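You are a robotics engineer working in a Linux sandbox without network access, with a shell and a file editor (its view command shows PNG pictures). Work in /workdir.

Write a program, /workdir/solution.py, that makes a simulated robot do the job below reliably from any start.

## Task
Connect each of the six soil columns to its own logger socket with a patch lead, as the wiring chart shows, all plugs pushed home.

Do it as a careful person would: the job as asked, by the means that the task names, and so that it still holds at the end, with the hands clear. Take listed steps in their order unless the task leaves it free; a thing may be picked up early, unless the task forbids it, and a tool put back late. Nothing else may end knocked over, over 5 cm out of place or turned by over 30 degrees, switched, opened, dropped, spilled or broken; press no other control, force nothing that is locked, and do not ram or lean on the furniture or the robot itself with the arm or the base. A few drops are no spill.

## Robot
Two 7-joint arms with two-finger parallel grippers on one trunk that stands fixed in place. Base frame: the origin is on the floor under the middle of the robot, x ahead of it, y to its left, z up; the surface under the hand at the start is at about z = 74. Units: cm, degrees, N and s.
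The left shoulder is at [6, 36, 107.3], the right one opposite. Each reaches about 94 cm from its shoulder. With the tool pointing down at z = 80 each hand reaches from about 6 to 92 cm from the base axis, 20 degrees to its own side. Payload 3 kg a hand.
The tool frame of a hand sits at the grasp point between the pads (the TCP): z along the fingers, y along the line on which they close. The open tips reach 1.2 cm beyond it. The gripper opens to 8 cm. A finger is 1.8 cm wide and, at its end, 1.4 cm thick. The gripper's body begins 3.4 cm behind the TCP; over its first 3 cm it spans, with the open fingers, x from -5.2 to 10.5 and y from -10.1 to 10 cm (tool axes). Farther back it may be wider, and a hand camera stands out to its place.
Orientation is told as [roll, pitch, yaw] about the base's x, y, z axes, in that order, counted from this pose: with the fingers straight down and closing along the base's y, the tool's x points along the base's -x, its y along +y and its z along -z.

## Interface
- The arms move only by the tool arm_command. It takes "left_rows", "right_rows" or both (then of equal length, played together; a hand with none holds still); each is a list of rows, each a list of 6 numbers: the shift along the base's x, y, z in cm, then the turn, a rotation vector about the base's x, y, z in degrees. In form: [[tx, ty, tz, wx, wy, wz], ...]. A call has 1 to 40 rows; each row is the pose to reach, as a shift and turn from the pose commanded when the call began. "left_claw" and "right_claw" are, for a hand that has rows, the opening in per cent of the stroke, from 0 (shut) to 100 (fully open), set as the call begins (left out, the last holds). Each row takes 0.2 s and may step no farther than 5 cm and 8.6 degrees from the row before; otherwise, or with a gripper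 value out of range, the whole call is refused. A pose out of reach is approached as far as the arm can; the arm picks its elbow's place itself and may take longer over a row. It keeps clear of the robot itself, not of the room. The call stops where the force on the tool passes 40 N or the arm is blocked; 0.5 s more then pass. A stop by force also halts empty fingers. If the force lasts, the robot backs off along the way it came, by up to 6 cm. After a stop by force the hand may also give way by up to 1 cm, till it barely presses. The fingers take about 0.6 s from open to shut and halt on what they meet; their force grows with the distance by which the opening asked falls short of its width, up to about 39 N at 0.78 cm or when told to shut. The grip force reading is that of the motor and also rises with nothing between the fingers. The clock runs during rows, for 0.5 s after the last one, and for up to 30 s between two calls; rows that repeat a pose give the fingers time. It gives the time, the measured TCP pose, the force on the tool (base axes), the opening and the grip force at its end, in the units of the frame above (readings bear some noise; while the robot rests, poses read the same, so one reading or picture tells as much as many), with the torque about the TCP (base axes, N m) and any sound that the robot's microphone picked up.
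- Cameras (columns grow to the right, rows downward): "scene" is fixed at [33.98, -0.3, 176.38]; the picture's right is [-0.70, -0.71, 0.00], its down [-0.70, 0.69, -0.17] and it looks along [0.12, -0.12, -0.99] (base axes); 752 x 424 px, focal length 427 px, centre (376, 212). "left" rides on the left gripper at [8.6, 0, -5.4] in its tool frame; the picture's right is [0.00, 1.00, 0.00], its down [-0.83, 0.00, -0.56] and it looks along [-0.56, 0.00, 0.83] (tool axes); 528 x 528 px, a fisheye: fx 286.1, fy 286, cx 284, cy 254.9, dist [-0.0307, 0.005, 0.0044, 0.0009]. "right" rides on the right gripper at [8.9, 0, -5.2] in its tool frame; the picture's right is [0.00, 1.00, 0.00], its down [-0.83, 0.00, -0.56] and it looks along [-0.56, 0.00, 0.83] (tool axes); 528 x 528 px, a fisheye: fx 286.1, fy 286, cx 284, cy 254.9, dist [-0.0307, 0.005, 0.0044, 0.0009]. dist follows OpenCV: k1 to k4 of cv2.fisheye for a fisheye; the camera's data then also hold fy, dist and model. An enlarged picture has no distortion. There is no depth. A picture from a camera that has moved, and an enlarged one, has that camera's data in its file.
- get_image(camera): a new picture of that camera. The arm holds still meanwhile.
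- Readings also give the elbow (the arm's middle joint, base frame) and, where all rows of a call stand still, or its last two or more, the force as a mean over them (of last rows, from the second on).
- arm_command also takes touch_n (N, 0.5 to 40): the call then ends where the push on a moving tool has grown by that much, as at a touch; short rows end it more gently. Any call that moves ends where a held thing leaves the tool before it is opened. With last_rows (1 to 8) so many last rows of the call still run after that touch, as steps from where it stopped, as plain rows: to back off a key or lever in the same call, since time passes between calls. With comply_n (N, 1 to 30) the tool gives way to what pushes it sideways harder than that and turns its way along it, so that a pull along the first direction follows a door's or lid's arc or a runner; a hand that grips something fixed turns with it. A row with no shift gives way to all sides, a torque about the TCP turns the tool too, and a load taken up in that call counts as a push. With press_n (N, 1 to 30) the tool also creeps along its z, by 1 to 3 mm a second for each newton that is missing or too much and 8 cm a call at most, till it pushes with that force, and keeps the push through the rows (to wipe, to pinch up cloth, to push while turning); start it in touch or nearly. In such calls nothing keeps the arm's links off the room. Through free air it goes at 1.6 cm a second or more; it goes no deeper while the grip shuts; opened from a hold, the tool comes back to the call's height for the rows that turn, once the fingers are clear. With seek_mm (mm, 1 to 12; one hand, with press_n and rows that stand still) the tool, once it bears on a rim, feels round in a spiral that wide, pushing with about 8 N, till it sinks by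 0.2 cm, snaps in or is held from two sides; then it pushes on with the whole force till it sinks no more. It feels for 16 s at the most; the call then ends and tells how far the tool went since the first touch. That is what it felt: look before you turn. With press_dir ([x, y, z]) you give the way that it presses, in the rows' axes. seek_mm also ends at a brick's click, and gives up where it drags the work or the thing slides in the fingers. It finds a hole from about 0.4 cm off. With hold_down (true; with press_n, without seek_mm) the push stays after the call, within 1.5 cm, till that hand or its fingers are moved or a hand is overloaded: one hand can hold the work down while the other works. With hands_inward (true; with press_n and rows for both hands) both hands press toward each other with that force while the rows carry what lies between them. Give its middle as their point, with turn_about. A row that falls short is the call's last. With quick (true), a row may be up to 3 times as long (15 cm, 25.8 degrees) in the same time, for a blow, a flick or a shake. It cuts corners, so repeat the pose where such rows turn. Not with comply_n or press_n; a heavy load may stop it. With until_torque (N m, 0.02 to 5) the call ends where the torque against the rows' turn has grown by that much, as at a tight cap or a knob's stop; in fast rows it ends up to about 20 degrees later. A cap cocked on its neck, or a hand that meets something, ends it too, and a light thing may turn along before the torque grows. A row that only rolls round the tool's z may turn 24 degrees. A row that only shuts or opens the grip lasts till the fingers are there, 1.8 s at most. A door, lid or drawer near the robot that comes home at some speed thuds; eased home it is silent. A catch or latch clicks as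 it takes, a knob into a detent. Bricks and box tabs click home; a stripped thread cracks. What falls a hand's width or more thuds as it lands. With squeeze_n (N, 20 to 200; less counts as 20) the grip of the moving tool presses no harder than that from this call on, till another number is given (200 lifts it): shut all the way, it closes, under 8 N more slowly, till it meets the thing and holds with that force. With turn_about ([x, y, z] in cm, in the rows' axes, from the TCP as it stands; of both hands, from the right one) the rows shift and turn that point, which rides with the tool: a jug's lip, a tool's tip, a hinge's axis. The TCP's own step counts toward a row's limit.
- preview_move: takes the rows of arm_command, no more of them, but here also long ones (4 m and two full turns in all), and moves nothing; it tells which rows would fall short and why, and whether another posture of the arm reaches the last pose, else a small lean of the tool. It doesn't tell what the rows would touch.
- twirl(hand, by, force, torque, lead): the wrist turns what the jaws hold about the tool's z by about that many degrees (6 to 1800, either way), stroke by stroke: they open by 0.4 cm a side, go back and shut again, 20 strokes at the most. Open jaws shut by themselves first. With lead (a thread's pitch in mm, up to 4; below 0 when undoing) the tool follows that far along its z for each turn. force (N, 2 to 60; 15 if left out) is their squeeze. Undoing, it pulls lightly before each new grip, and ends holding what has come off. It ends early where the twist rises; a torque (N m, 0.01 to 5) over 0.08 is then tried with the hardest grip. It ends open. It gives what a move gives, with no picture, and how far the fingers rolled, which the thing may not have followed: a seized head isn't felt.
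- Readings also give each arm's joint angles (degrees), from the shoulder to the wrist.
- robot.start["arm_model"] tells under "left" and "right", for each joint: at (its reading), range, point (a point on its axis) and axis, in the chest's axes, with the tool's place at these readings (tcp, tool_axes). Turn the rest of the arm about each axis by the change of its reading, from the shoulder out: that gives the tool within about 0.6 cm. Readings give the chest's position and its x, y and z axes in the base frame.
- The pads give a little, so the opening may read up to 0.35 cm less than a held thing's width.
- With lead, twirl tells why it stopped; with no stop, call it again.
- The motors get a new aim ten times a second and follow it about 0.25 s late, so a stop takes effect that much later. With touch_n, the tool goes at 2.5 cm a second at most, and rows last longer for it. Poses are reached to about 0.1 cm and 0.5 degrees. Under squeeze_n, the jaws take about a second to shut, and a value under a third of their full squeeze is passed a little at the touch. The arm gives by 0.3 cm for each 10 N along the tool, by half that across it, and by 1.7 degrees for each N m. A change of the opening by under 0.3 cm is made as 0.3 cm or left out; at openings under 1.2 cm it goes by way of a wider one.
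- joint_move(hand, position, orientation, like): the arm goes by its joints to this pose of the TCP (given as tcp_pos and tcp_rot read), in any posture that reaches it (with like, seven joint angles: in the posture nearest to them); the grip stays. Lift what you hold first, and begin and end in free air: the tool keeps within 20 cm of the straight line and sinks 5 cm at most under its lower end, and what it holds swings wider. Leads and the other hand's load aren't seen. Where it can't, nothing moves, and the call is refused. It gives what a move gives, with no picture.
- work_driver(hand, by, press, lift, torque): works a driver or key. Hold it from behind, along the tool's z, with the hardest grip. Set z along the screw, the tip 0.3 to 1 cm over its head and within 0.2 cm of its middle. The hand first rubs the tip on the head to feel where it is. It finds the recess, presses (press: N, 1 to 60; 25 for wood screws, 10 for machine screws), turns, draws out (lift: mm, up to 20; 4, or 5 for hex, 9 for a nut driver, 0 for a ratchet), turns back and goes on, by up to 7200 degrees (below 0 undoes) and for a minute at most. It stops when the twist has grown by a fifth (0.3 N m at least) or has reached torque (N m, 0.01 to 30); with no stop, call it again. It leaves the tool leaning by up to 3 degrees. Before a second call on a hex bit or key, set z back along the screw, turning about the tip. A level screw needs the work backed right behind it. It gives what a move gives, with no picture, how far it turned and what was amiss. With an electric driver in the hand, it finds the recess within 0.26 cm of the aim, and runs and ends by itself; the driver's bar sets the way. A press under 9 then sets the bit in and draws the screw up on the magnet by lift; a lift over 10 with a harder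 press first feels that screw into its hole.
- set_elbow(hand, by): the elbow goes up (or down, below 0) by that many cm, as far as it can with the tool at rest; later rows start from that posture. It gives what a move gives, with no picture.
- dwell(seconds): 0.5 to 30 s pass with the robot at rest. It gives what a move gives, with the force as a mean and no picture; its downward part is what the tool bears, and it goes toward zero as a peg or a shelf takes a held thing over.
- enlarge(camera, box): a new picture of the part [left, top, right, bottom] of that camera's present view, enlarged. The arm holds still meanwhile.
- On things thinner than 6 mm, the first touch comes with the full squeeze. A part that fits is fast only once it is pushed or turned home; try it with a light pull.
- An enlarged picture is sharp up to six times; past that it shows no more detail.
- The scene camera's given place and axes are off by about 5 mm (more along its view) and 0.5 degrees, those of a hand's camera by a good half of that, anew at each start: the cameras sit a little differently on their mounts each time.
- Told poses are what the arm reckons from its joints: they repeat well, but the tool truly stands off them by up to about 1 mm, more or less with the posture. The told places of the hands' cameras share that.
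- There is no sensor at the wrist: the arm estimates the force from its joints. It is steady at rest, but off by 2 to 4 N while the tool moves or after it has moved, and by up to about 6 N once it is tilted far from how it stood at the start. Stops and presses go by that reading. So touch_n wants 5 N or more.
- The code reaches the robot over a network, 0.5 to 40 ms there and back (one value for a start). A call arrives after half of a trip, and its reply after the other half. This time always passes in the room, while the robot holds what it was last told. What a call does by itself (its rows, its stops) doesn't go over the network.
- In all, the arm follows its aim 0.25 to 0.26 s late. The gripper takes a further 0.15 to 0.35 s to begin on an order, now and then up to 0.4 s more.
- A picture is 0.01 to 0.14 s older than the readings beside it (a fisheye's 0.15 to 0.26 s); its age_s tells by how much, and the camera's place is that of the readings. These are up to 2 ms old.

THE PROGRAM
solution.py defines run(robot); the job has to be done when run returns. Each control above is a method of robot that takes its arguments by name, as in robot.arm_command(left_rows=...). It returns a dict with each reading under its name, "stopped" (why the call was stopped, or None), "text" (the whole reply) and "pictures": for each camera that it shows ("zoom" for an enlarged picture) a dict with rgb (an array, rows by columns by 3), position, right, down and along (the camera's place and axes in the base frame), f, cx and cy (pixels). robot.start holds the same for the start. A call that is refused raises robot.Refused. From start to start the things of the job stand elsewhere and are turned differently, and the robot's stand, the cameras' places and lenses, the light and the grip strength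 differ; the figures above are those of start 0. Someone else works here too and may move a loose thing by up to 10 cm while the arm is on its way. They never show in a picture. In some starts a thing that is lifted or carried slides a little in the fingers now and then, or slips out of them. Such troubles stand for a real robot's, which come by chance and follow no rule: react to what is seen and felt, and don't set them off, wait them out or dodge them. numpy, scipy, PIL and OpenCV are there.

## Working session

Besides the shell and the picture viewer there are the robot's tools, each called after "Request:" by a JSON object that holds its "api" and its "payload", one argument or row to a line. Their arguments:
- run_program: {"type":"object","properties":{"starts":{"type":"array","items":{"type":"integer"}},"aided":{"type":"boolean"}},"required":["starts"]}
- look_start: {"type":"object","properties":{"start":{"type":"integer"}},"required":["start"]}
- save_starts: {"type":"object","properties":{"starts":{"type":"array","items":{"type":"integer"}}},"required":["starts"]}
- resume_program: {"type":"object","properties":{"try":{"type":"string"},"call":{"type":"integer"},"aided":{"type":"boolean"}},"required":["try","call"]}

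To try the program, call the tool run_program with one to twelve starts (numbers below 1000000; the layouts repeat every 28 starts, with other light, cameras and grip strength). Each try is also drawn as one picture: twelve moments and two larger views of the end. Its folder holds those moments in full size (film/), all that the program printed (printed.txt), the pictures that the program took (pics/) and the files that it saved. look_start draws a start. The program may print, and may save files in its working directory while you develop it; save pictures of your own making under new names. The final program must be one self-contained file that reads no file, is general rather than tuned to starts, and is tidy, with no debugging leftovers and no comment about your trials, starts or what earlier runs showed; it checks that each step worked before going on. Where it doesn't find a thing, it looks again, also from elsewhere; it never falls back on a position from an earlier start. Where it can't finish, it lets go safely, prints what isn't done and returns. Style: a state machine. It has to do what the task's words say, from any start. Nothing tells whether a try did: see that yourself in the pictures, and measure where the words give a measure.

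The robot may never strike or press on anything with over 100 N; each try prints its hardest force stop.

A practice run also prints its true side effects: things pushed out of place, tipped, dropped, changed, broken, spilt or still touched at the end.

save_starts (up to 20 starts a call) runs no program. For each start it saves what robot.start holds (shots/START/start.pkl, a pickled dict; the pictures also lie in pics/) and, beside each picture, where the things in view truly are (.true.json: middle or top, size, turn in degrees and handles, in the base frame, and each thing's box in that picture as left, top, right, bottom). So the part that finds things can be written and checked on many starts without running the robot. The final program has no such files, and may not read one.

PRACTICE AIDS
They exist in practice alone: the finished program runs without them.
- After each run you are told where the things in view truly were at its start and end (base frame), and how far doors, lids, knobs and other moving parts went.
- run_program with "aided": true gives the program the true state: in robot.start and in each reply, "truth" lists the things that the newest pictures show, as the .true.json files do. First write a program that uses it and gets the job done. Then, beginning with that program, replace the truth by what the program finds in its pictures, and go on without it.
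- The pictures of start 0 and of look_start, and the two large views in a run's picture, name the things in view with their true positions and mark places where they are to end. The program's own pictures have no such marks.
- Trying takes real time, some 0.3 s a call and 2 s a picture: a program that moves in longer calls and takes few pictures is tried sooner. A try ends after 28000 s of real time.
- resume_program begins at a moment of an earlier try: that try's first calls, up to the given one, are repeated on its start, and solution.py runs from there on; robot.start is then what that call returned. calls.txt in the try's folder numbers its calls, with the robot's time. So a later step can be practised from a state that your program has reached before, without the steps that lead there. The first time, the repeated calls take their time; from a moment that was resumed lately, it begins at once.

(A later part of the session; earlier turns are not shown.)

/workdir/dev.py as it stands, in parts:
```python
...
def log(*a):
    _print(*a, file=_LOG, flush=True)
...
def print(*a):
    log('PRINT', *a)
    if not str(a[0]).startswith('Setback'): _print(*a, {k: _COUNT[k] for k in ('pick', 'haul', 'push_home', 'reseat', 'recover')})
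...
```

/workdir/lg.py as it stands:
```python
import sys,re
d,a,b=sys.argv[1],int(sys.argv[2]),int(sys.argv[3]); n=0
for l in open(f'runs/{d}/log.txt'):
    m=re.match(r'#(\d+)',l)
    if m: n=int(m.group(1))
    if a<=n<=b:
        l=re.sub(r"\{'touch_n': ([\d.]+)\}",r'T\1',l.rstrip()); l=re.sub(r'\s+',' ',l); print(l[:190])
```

View /workdir/v/b.png

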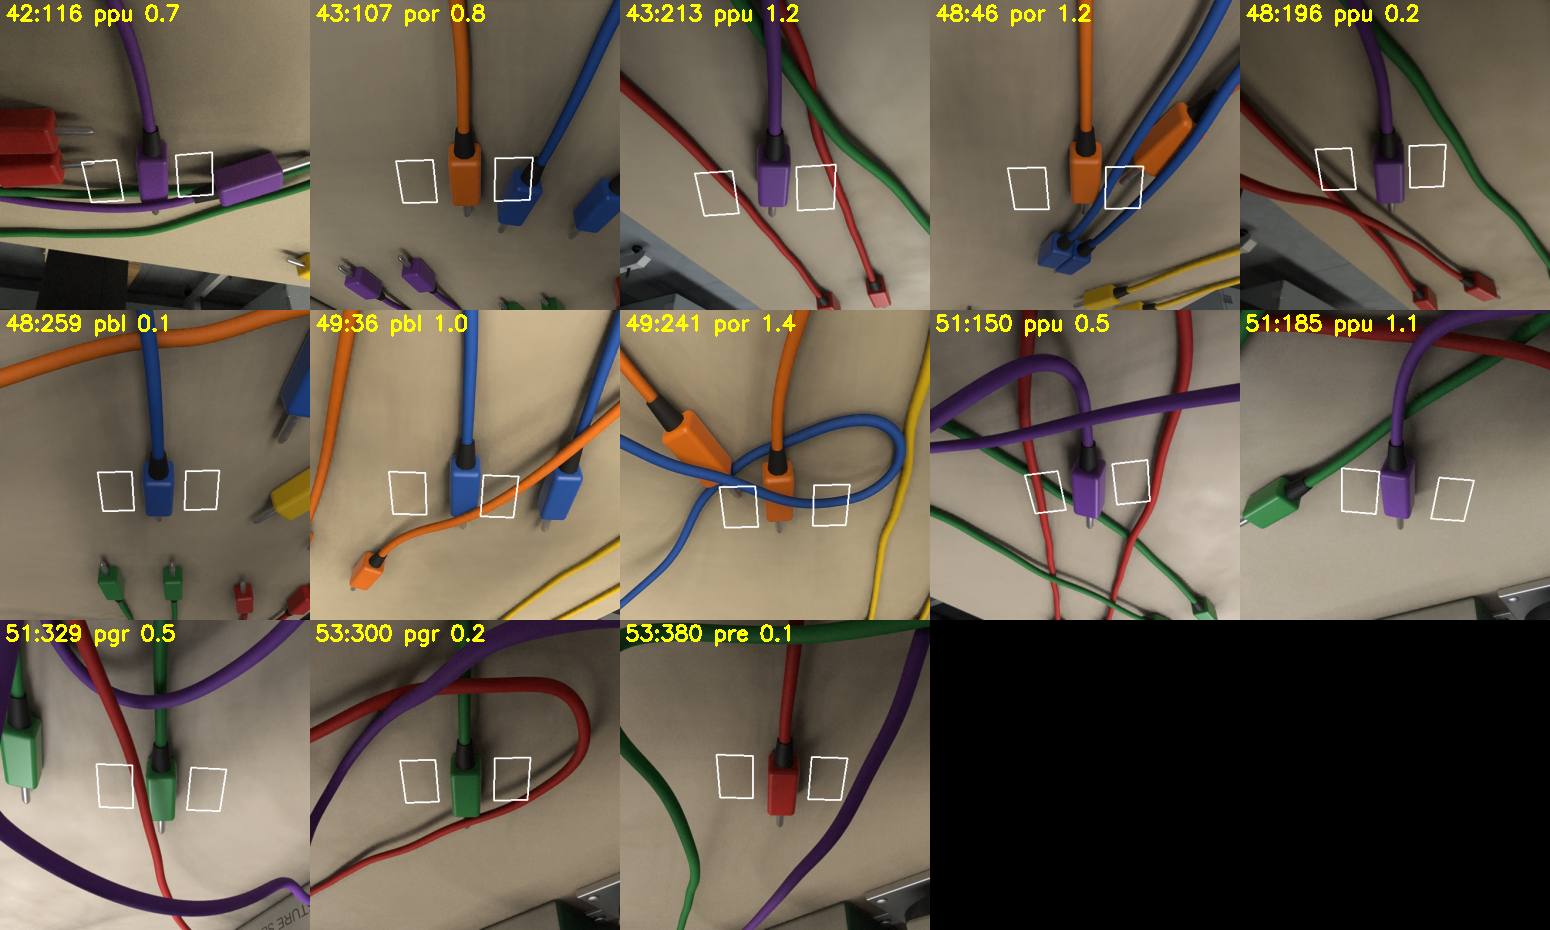

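View /workdir/v/a.png

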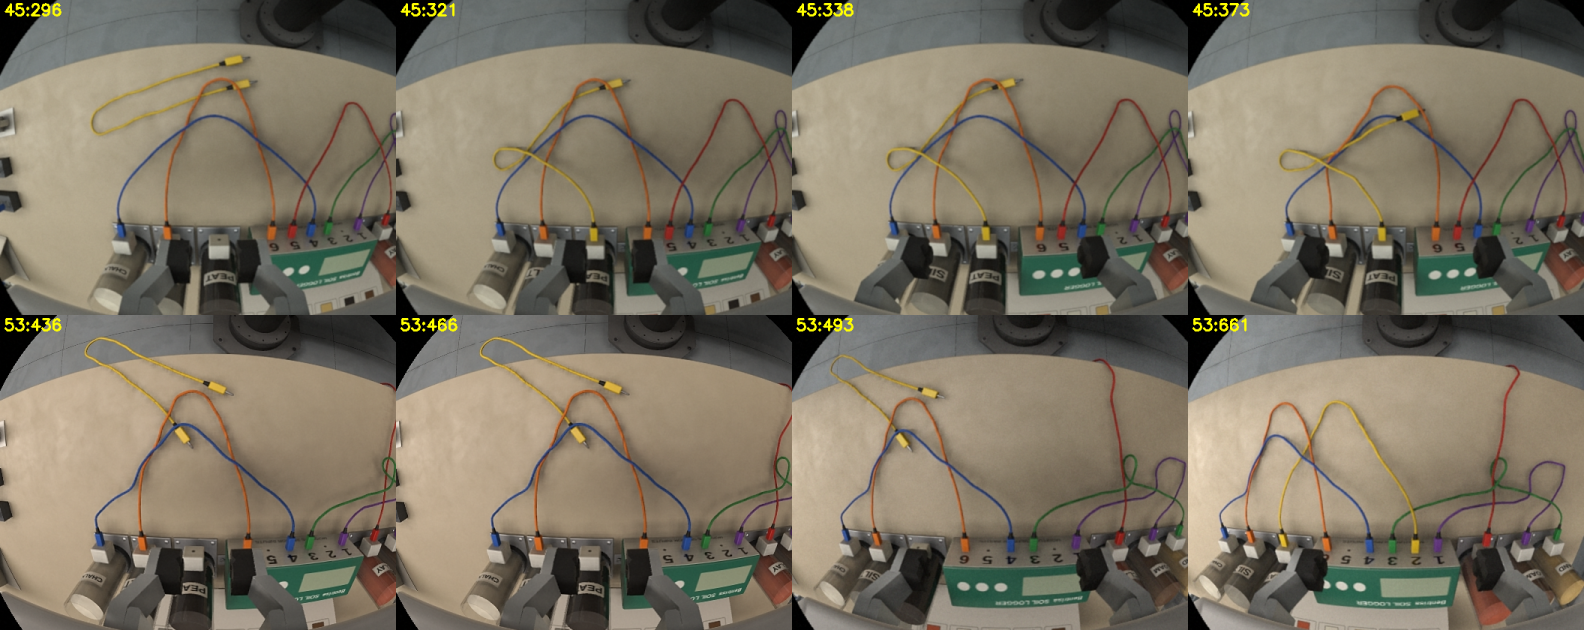

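```bash
cd /workdir && sed -i "s/; print(l\[:190\])/; l=re.sub(r\"'head pan[^']*'(, )?\",'',l).replace('[]',''); print(l[:210])/" lg.py; python3 lg.py 016_start45 321 333; python3 lg.py 016_start45 344 347 | grep '^#';  python3 lg.py 016_start53 442 487 | grep -v "shortfall\|survey\|loose"
```

```text
#321 pic r overview<survey
 loose_plugs (([42.76, -31.96, 74.6], 106.00, 0.66))
 is_covered True
== haul yellow socket 1 plug ([-28.1, -16.1, 0.6], 109.00, 0.68)
 hugs_rig False
 choose_cable_grip (right, ([58.41, -38.59, 75.18], 21.76, 0.00), 2.06, ([58.41, -38.59, 74.6], 41.76, 4.90), 21.76)
 choose_laying (([45.98, -19.02, 82.9], 89.91, 0.00), ([45.97, -23.92, 76.58], 89.91, 0.00))
#322 t794 r locate_cable<haul n10 gap>2.1 -> [ 55.42 -35.29 83.21] y21.7 t-0.1 F [-0.9 -0.3 -1.4] gap 2.01 
#323 pic r close_map<locate_cable<haul
#324 t797 r locate_cable<haul n10 gap>2.1 -> [ 58.41 -38.61 83.2 ] y21.7 t-0.1 F [-1.4 0.8 0.8] gap 2.01 
#325 pic r close_map<locate_cable<haul
 locate_cable [57.24, -37.98, 77.5]
#326 t798 r grasp<haul n3 -> [ 57.19 -37.91 80.94] y21.7 t-0.1 F [-0.2 -0.7 0.9] gap 2.01 
#327 t801 r grasp<haul n9 T7.0 -> [ 57.29 -37.99 77.9 ] y21.8 t0.5 F [-0.6 1.4 -0.3] gap 2.01 
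#328 t803 r set_gap<grasp<haul n6 gap>0.0 -> [ 57.28 -37.99 77.9 ] y21.8 t0.5 F [-0.7 1.6 -0.1] gap 0.28 
#329 t805 r haul n14 T10.0 -> [ 57.47 -37.74 81.84] y22.0 t0.4 F [ 6.3 2.4 -3.5] gap 0.28 stopped in row 2 (right hand): the force on the tool changed by as muc 
!! SETBACK the right hand did not get to [ 46. -19. 82.9]
PRINT Setback: the right hand did not get to [ 46. -19. 82.9]
== recover yellow socket 1 plug ([-28.1, -16.1, 0.6], 109.00, 0.68)
#330 t806 r slacken<recover n4 T10.0 -> [ 57.11 -37.04 81.75] y22.0 t0.6 F [ 5.5 3. -4.9] gap 0.28 stopped in row 1 (right hand): the force on the tool changed by as muc 
#331 t808 r come_down<let_go<recover n3 T10.0 -> [ 57.02 -36.96 81.72] y22.0 t0.7 F [ 8.1 2.8 -4.1] gap 0.28 stopped in row 1 (right hand): the force on the tool changed by as muc 
#332 t811 r hover<come_down<let_go n4 T10.0 -> [ 56.83 -37.15 76.83] y22.0 t1.0 F [2.1 0.9 3.4] gap 0.28 
#333 t814 r set_gap<let_go<recover n6 gap>8.0 -> [ 56.92 -37.13 76.89] y21.9 t0.8 F [-0.4 0.3 0.9] gap 7.97 
#344 t834 r grasp<haul n8 T7.0 -> [ 55.92 -40.05 77.95] y51.2 t10.1 F [-0.8 -1.4 1.3] gap 1.43 
#345 t836 r set_gap<grasp<haul n6 gap>0.0 -> [ 55.92 -40.05 77.96] y51.2 t10.1 F [-1. -1.5 1.2] gap 0.22 
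#346 t838 r haul n10 T10.0 -> [ 56.06 -39.85 81.94] y51.2 t9.9 F [ 3.4 2. -1.9] gap 0.22 stopped in row 2 (right hand): the force on the tool changed by as muc 
#347 t840 r slacken<recover n4 T10.0 -> [ 54.89 -37.39 81.82] y51.0 t9.9 F [ 6.2 0.9 -2.4] gap 0.22 stopped in row 2 (right hand): the force on the tool changed by as muc 
== haul red socket 4 plug ([-14.6, 19.75, 0.6], -38.00, 0.65)
 hugs_rig False
 choose_cable_grip (left, ([42.64, 14.33, 75.18], -6.80, 0.00), 1.40, ([42.64, 14.33, 74.6], 173.20, 19.90), 173.20)
#443 t1124 r retire<park<use n16 -> [ 39.93 -49.98 108. ] y0.3 t0.2 F [-0.7 0.3 -0.3] gap 2.32
 choose_laying (([51.0, 26.9, 84.62], -89.80, 0.00), ([51.07, 7.0, 76.58], -89.80, 0.00))
#444 t1128 l locate_cable<haul n17 gap>1.4 -> [42.09 9.82 83.14] y-6.9 t0.4 F [-1.9 -1.2 0.5] gap 1.36
#445 pic l close_map<locate_cable<haul
#446 t1131 l locate_cable<haul n10 gap>1.4 -> [42.69 14.34 83.22] y-6.9 t-0.1 F [-1.1 -0.2 -1.2] gap 1.36
#447 pic l close_map<locate_cable<haul
 locate_cable [43.03, 14.42, 76.0]
#448 t1132 l grasp<haul n3 -> [43. 14.43 79.42] y-6.9 t-0.1 F [-1.1 1.1 0.8] gap 1.36
#449 t1134 l grasp<haul n8 T7.0 -> [43.06 14.45 76.4 ] y-6.9 t-0.1 F [-1.8 0.5 -1.5] gap 1.36
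#450 t1136 l set_gap<grasp<haul n6 gap>0.0 -> [43.06 14.45 76.4 ] y-6.9 t-0.1 F [-1.8 0.6 -1.4] gap 0.24
#451 t1139 l haul n16 T10.0 -> [43.21 14.43 80.95] y-6.8 t0.1 F [-1.1 0.5 -1.5] gap 0.24 stopped in row 2 (left hand): the force on the tool changed by as much
!! SETBACK the left hand did not get to [51. 26.9 84.6]
PRINT Setback: the left hand did not get to [51. 26.9 84.6]
== recover red socket 4 plug ([-14.6, 19.75, 0.6], -38.00, 0.65)
#452 t1141 l slacken<recover n3 T10.0 -> [45.91 15.35 80.91] y-6.8 t0.1 F [-3.1 0.3 -0.6] gap 0.24
#453 t1142 l come_down<let_go<recover n3 T10.0 -> [45.98 15.29 80.93] y-6.8 t0.2 F [-2.9 0.8 -0.4] gap 0.24
#454 t1145 l hover<come_down<let_go n4 T10.0 -> [45.99 15.32 76.55] y-6.8 t0.1 F [-1.9 1. 1.9] gap 0.24
#455 t1147 l set_gap<let_go<recover n6 gap>8.0 -> [45.98 15.32 76.56] y-6.8 t-0.0 F [-1.8 0.9 1.5] gap 8.0
#456 t1152 l hover<let_go<recover n5 T10.0 -> [46. 15.28 86.19] y-6.8 t-0.0 F [-2.1 1.2 -0.2] gap 8.0
#457 pic l snagged_finger<let_go<recover
 snagged_finger 0
#464 t1164 l retire<park<use n12 -> [ 40.01 50.01 107.98] y-0.1 t-0.3 F [-1.4 1. -0.2] gap 8.0
== haul red socket 4 plug ([-14.6, 19.75, 0.6], -38.00, 0.65)
 hugs_rig False
 choose_cable_grip (left, ([44.69, 13.08, 75.18], -19.90, 0.00), 1.40, ([44.69, 13.08, 74.6], 160.10, 21.70), 160.10)
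#473 t1178 r retire<park<use n16 -> [ 39.97 -50.05 107.97] y-0.3 t-0.2 F [ 0.1 -0.2 0.1] gap 2.32
 choose_laying (([51.01, 24.9, 81.96], -89.80, 0.00), ([51.08, 3.2, 76.58], -89.80, 0.00))
#474 t1182 l locate_cable<haul n18 gap>1.4 -> [43.2 8.85 83.14] y-19.6 t0.1 F [-1.7 1.1 -0.1] gap 1.4
#475 pic l close_map<locate_cable<haul
#476 t1185 l locate_cable<haul n10 gap>1.4 -> [44.6 13.09 83.2 ] y-20.2 t0.2 F [-1.8 2.5 1.4] gap 1.4
#477 pic l close_map<locate_cable<haul
 locate_cable [45.25, 13.39, 76.9]
#478 t1186 l grasp<haul n3 -> [45.31 13.36 80.35] y-19.7 t-0.3 F [-3.4 1. -3.2] gap 1.4
#479 t1189 l grasp<haul n9 T7.0 -> [45.27 13.41 77.37] y-19.8 t-0.0 F [-1.8 -0.1 0.2] gap 1.4
#480 t1191 l set_gap<grasp<haul n6 gap>0.0 -> [45.26 13.41 77.37] y-19.8 t-0.0 F [-2. -0.1 0.3] gap 0.28
#481 t1199 l haul n14 T10.0 -> [50.99 24.88 81.92] y-89.9 t0.4 F [-1.2 0.2 -1.3] gap 0.28
#482 t1209 l haul n8 T10.0 -> [51.11 3.22 76.61] y-89.9 t-0.1 F [-2.7 2.3 -0.3] gap 0.28
#483 t1211 l set_gap<let_go<haul n6 gap>8.0 -> [51.1 3.22 76.61] y-89.9 t-0.1 F [-2.8 2.2 -0.4] gap 7.96
#484 t1216 l hover<let_go<haul n5 T10.0 -> [51.06 3.2 86.18] y-89.9 t-0.1 F [-2.9 1. 0.4] gap 7.96
#485 pic l snagged_finger<let_go<haul
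 snagged_finger 0
```

```bash
cd /workdir && cat > t21.py <<'EOF'
import re,sys,numpy as np
for d in sys.argv[1:]:
    plan=None; done=False
    for l in open(f'runs/{d}/log.txt'):
        f=lambda s:[float(x) for x in re.findall(r'-?\d+\.?\d*',s)]
        if 'loose_plugs' in l and not (done and plan): before=np.array(f(l)).reshape(-1,5)
        if l.startswith('== haul'): head=l.split()[2][:2]; plan=None; done=False; b0=before
        if 'choose_cable_grip' in l: g=f(l); L=g[-2] if d[:3]>'015' else g[-1]; hand=l.split('(')[1][0]
        if 'choose_laying' in l: plan=f(l)
        if l.startswith('!!'): plan=None
        if l.startswith('== survey') and plan: done=True
        if done and plan and 'loose_plugs' in l:
            p=np.array(f(l)).reshape(-1,5)
            s,e=np.array(plan[:3]),np.array(plan[5:8]); yaw=np.degrees(np.arctan2(*(s-e)[1::-1]))
            if len(p)>=2 and L>20 and len(b0)>=2:
                h=np.array([np.cos(np.radians(yaw)),np.sin(np.radians(yaw))]); n=np.array([-h[1],h[0]])
                p=p[:2]; p=p[np.argsort(p[:,:2]@n)]; dd=p[1,:2]-p[0,:2]; m=p[:,:2].mean(0)-s[:2]
                tr=np.degrees(np.arctan2(*(b0[:2,:2].mean(0)-g[:2])[::-1]))
                print(d[-2:],head,hand,f'L{L:4.1f} tilt{g[4]:3.0f} gripyaw-trail{(g[3]-tr+180)%360-180:5.0f} turn{plan[3]-g[3]:5.0f} | across{dd@n:5.1f} stagger{dd@h:5.1f} splay{(p[1,3]-p[0,3]+180)%360-180:5.0f} | mid along{m@h:5.1f} side{m@n:5.1f}')
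            plan=None; before=p
EOF
python3 t21.py $(cd runs; ls -d 014* 015* 016*) | sort -k2,2 -k6,6
```

```text
32 or r L26.1 tilt  0 gripyaw-trail  -63 turn   15 | across  8.5 stagger -5.3 splay   -1 | mid along -3.2 side -2.1
32 or r L36.9 tilt  0 gripyaw-trail    6 turn    7 | across 10.0 stagger -3.7 splay   28 | mid along -9.7 side -5.1
33 or r L27.0 tilt  0 gripyaw-trail -101 turn   -1 | across  6.7 stagger -0.9 splay  -25 | mid along -2.8 side  2.5
40 or r L21.7 tilt  0 gripyaw-trail    1 turn    9 | across  3.1 stagger  2.4 splay   21 | mid along  0.4 side -3.7
41 or r L25.8 tilt  0 gripyaw-trail  -69 turn    9 | across  6.3 stagger -2.3 splay  -22 | mid along -1.8 side -1.9
42 or r L25.7 tilt  0 gripyaw-trail  -96 turn    8 | across  7.9 stagger -1.2 splay   -5 | mid along -1.6 side -0.8
43 or r L25.7 tilt  0 gripyaw-trail  -63 turn    4 | across  6.3 stagger -0.3 splay    0 | mid along -1.2 side -3.6
44 or r L25.1 tilt  0 gripyaw-trail  -36 turn   40 | across  0.9 stagger  2.1 splay   26 | mid along -1.6 side -4.5
45 or r L25.7 tilt  0 gripyaw-trail  -58 turn   47 | across  3.2 stagger -1.1 splay  -12 | mid along -1.5 side -3.4
48 or r L25.7 tilt  0 gripyaw-trail  -66 turn   28 | across  3.2 stagger -1.5 splay  -33 | mid along -1.5 side -3.6
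49 or r L25.1 tilt  0 gripyaw-trail  -61 turn   16 | across  2.6 stagger  2.5 splay  -29 | mid along -1.4 side -2.4
52 or r L25.7 tilt  0 gripyaw-trail  -57 turn   24 | across  4.7 stagger -1.2 splay  -16 | mid along -1.3 side -2.4
53 or r L25.7 tilt  0 gripyaw-trail  -59 turn    4 | across  6.0 stagger -0.6 splay  -11 | mid along -2.2 side -6.5
t1 or r L24.6 tilt  0 gripyaw-trail  -35 turn    1 | across  4.6 stagger  2.9 splay   28 | mid along -1.6 side -5.0
30 or r L27.3 tilt 18 gripyaw-trail -100 turn   -4 | across  8.2 stagger -3.0 splay   18 | mid along -1.8 side  1.4
36 or r L67.6 tilt 18 gripyaw-trail  -95 turn    0 | across  8.5 stagger -1.4 splay   -2 | mid along -2.7 side -0.1
47 or r L26.3 tilt 18 gripyaw-trail -110 turn   12 | across  7.5 stagger -0.1 splay   26 | mid along -0.5 side  0.7
51 or r L26.3 tilt 18 gripyaw-trail -107 turn   17 | across  9.6 stagger  0.4 splay   24 | mid along -2.1 side  0.2
t0 or r L26.5 tilt 18 gripyaw-trail  -87 turn   -5 | across  6.5 stagger -1.5 splay   10 | mid along -1.0 side -0.5
33 pu r L49.1 tilt  0 gripyaw-trail  114 turn   -6 | across 16.2 stagger 24.7 splay  140 | mid along-15.0 side  5.3
41 pu l L27.0 tilt  0 gripyaw-trail   90 turn   -2 | across  6.9 stagger  1.9 splay  -13 | mid along -2.9 side  0.8
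42 pu l L25.1 tilt  0 gripyaw-trail   51 turn  -37 | across  2.0 stagger  3.3 splay  100 | mid along -3.8 side  1.7
43 pu l L26.3 tilt  0 gripyaw-trail   73 turn  -28 | across  8.3 stagger -1.9 splay   -7 | mid along -2.8 side  1.6
44 pu l L25.7 tilt  0 gripyaw-trail  117 turn  -16 | across 12.2 stagger -1.7 splay   13 | mid along -1.4 side  2.4
45 pu l L25.1 tilt  0 gripyaw-trail   44 turn  -58 | across  1.4 stagger -1.2 splay   29 | mid along -1.5 side  4.7
46 pu l L26.3 tilt  0 gripyaw-trail   87 turn  -26 | across  8.3 stagger  1.4 splay   -8 | mid along -3.4 side  0.8
47 pu l L25.1 tilt  0 gripyaw-trail   36 turn  -32 | across  3.7 stagger  0.2 splay   -5 | mid along -2.0 side  6.9
48 pu l L25.1 tilt  0 gripyaw-trail   46 turn  -27 | across  0.5 stagger -2.6 splay   47 | mid along -1.7 side  4.0
50 pu l L25.1 tilt  0 gripyaw-trail   67 turn   -9 | across 11.1 stagger -2.7 splay   -4 | mid along -1.2 side  3.8
52 pu l L25.1 tilt  0 gripyaw-trail   66 turn  -18 | across  2.3 stagger  0.0 splay   35 | mid along -1.1 side  4.8
53 pu l L25.1 tilt  0 gripyaw-trail   45 turn  -27 | across  2.1 stagger -1.7 splay   14 | mid along -1.8 side  6.8
t0 pu l L25.8 tilt  0 gripyaw-trail   66 turn   -6 | across  7.7 stagger  0.6 splay    8 | mid along -0.8 side  0.8
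30 pu l L27.9 tilt 18 gripyaw-trail  100 turn   -1 | across  7.7 stagger  3.0 splay   18 | mid along -1.6 side -1.9
32 pu l L27.0 tilt 18 gripyaw-trail   96 turn    5 | across  3.1 stagger  0.8 splay    8 | mid along -1.6 side -2.8
35 pu l L50.8 tilt 18 gripyaw-trail   24 turn  -30 | across 14.2 stagger 10.3 splay -146 | mid along-17.1 side  9.3
36 pu l L26.3 tilt 18 gripyaw-trail   97 turn   10 | across  6.8 stagger  1.1 splay   13 | mid along -1.0 side -2.6
37 pu l L27.1 tilt 18 gripyaw-trail   99 turn -173 | across  4.9 stagger  1.3 splay   19 | mid along -1.9 side -2.7
38 pu l L27.2 tilt 18 gripyaw-trail   98 turn   36 | across  5.2 stagger  2.2 splay    0 | mid along -1.6 side -2.7
40 pu l L26.5 tilt 18 gripyaw-trail   75 turn    2 | across  5.7 stagger  1.6 splay   13 | mid along -1.3 side  2.5
49 pu l L26.3 tilt 18 gripyaw-trail   89 turn    4 | across  6.6 stagger  1.5 splay   13 | mid along -1.2 side  2.4
```

```bash
cd /workdir && grep -n "shortfall\|== check_all\|== release\|== reseat" runs/016_start48/log.txt | grep -v "^[0-9]*:#" | awk '{printf "%s ", ($2=="shortfall"? $3 : "\n"$2" "$3" "$5)}' | tail -22; echo; python3 lg.py 016_start48 393 401; for a in "43 148 156" "45 386 392" "49 93 99" "51 55 61" "43 290 294"; do set -- $a; echo "--- $1"; python3 lg.py 016_start$1 $2 $3 | grep -v "^==\|pic"; done
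```

```text
release orange 10 0.08 None 
release orange 5 0.28 
release purple 7 0.23 
release purple 0 0.28 
release blue 11 0.03 
release blue 3 0.28 
release green 6 0.28 
release green 2 0.13 
release red 8 0.23 
release red 4 -0.27 
release yellow 9 0.13 
release yellow 1 0.23 
check_all yellow 1 0.13 0.13 0.23 0.38 0.23 0.23 0.33 0.08 0.13 0.23 0.28 0.28 
reseat red 4 
release red 4 0.13 
reseat red 4 
release red 4 0.13 
reseat red 4 
release red 4 0.13 
check_all red 4 0.13 0.13 0.23 0.28 0.28 0.13 0.18 0.23 0.38 0.28 0.28 0.38 
#393 t1022 l push_home n8 -> [70.26 -7.58 79.56] y0.0 t20.5 F [-23.5 6.9 5.3] gap 1.09
#394 t1024 l push_home n3 -> [70.25 -7.58 79.55] y0.2 t20.7 F [-3.8 0.4 1.5] gap 1.09
== release red socket 4 plug ([-27.7, 3.5, 0.6], -95.00, 0.64)
#395 t1026 l set_gap<let_go<release n6 gap>2.3 -> [70.33 -7.56 79.57] y0.2 t20.7 F [-1. -0.3 0.6] gap 2.28
#396 t1029 l hover<let_go<release n4 T10.0 -> [70.33 -7.56 86.41] y0.2 t20.7 F [-0.2 0.1 0.5] gap 2.28
#397 pic l snagged_finger<let_go<release
 snagged_finger 0
#398 t1032 l shortfall<inspect<release n8 -> [67.14 -7.55 91.95] y-0.2 t-0.1 F [ 0.9 -1.6 -0.2] gap 2.28
#399 pic l shortfall<inspect<release
 shortfall -0.27
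== survey yellow socket 9 plug ([-27.7, 3.5, 0.6], -95.00, 0.64)
#400 t1034 l retire<overview<survey n8 -> [ 58.1 -9.83 100. ] y-0.1 t-14.6 F [ 2.7 -0.9 0.8] gap 2.28
#401 straighten l [68, 47, -46, 70, 38, 89, 23] -> [34, 38, 6, 72, 6, 82, 38]
--- 43
 fit_plug ([-0.25, -0.03, -3.92], 0.64)
#149 t371 r insert n4 T10.0 -> [ 67.95 -26.13 79.83] y0.0 t22.2 F [-2.6 -1.2 0.2] gap 1.11
#150 t382 r insert n5 {'press_n': 29.0, 'press_dir': [0.9999980432846544, -0.001978238323003921, 0.0], 'seek_mm': 6} -> [ 70.44 -26.24 79.69] y0.0 t21.8 F [-2.3 -1.2 -2.1] gap 1.11 stopped in row 5 (right hand)
#151 t384 r push_home n8 -> [ 70.45 -26.24 79.7 ] y0.0 t21.4 F [-22.1 -1.9 2.6] gap 1.11
#152 t386 r push_home n7 -> [ 70.73 -26.23 79.64] y0.0 t21.1 F [-31.3 -2.8 4.8] gap 1.11
#153 t387 r push_home n4 -> [ 70.73 -26.23 79.65] y0.0 t20.9 F [-40. -2.6 7.3] gap 1.11
#154 t388 r push_home n4 -> [ 70.73 -26.23 79.64] y0.0 t21.0 F [-7. -0.6 0.3] gap 1.11 stopped in row 2 (right hand): the force on the tool passed its limit
#155 t390 r set_gap<let_go<release n6 gap>2.3 -> [ 70.72 -26.24 79.64] y-0.1 t21.1 F [-1.9 -0.8 -1.5] gap 2.31
#156 t392 r hover<let_go<release n4 T10.0 -> [ 70.71 -26.24 82.81] y0.1 t20.9 F [-3.5 -1.3 0.5] gap 2.31 stopped in row 2 (right hand): the force on the tool changed by as muc
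--- 45
 fit_plug ([-0.28, 0.09, 3.23], 0.53)
#387 t944 r insert n4 T10.0 -> [ 63.26 -11.51 79.36] y0.0 t34.2 F [-0.3 -1.2 0.5] gap 1.12 
#388 t950 r insert n5 {'press_n': 29.0, 'press_dir': [0.99999873301436, -0.001591844739499544, 0.0], 'seek_mm': 6} -> [ 65.29 -11.38 79.71] y0.3 t32.9 F [-1.4 -0.4 -0.9] gap 1.12 stopped in row 5 (right hand): 
#389 t952 r push_home n8 -> [ 65.3 -11.38 79.73] y0.3 t32.4 F [-22.2 -3.6 4.2] gap 1.12 
#390 t954 r push_home n7 -> [ 65.55 -11.39 79.67] y0.3 t32.4 F [-2.7 -2.8 -0.1] gap 1.12 stopped in row 7 (right hand): the force on the tool passed its limit 
#391 t956 r set_gap<let_go<release n6 gap>2.3 -> [ 65.55 -11.39 79.67] y0.3 t32.4 F [ 0.3 -1.7 0.3] gap 2.33 
#392 t960 r hover<let_go<release n4 T10.0 -> [ 65.56 -11.37 86.43] y0.3 t32.4 F [-0.3 -0.5 0.7] gap 2.33 
--- 49
 fit_plug ([0.08, -0.31, -0.98], 0.57)
#94 t195 r insert n4 T10.0 -> [72.58 -6.36 79.88] y-0.2 t21.8 F [ 0.6 -0.1 0.1] gap 1.11
#95 t200 r insert n5 {'press_n': 29.0, 'press_dir': [0.9999982369053558, -0.0018778142027217632, 0.0], 'seek_mm': 6} -> [74.9 -6.28 79.87] y0.0 t20.8 F [ 0. -0.4 -0.5] gap 1.07 stopped in row 5 (right hand): it
#96 t202 r push_home n8 -> [74.92 -6.27 79.88] y0.0 t20.3 F [-22.1 -3.5 5.7] gap 1.11
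#97 t204 r push_home n7 -> [74.93 -6.27 79.88] y0.1 t19.9 F [-3.8 -0.5 2.5] gap 1.07 stopped in row 7 (right hand): the force on the tool passed its limit
#98 t206 r set_gap<let_go<release n6 gap>2.3 -> [74.93 -6.27 79.87] y0.1 t20.0 F [ 0.3 -0.8 1.6] gap 2.29
#99 t210 r hover<let_go<release n4 T10.0 -> [75. -6.21 86.4 ] y-0.1 t19.7 F [ 0.6 -0.2 -0.8] gap 2.29
--- 51
#55 t133 r insert n4 T10.0 -> [ 72.63 -38.58 79.64] y-0.2 t15.9 F [-2.3 0.3 2.2] gap 1.1
#56 t140 r insert n5 {'press_n': 29.0, 'press_dir': [0.9999986663772731, -0.0016331698243871482, 0.0], 'seek_mm': 6} -> [ 74.94 -38.57 79.69] y0.0 t13.4 F [-2.6 -1. 0.5] gap 1.1 stopped in row 5 (right hand): i
#57 t142 r push_home n8 -> [ 74.95 -38.57 79.7 ] y-0.1 t13.0 F [-24.8 -0.9 7.3] gap 1.1
#58 t144 r push_home n7 -> [ 75.33 -38.55 79.6 ] y-0.1 t13.4 F [-26.6 -1.6 5.6] gap 1.1 ['heard: snap'] SNAP
#59 t144 r push_home n3 -> [ 75.34 -38.55 79.58] y-0.1 t13.4 F [-3.1 -0.3 3.5] gap 1.1 stopped in row 1 (right hand): the force on the tool passed its limit
#60 t146 r set_gap<let_go<release n6 gap>2.3 -> [ 75.36 -38.53 79.49] y-0.1 t13.4 F [-1.4 -0.2 2.6] gap 2.3
#61 t150 r hover<let_go<release n4 T10.0 -> [ 75.39 -38.57 86.41] y-0.1 t13.0 F [-1.8 -0.1 0.8] gap 2.3
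--- 43
!! SETBACK the right hand did not get to [ 54.9 -35.8 76.6]
PRINT Setback: the right hand did not get to [ 54.9 -35.8 76.6]
#294 t726 r hover<let_go<recover n3 T10.0 -> [ 55.2 -33.08 76.77] y85.0 t21.7 F [-1.9 -0.8 0.7] gap 1.08
```

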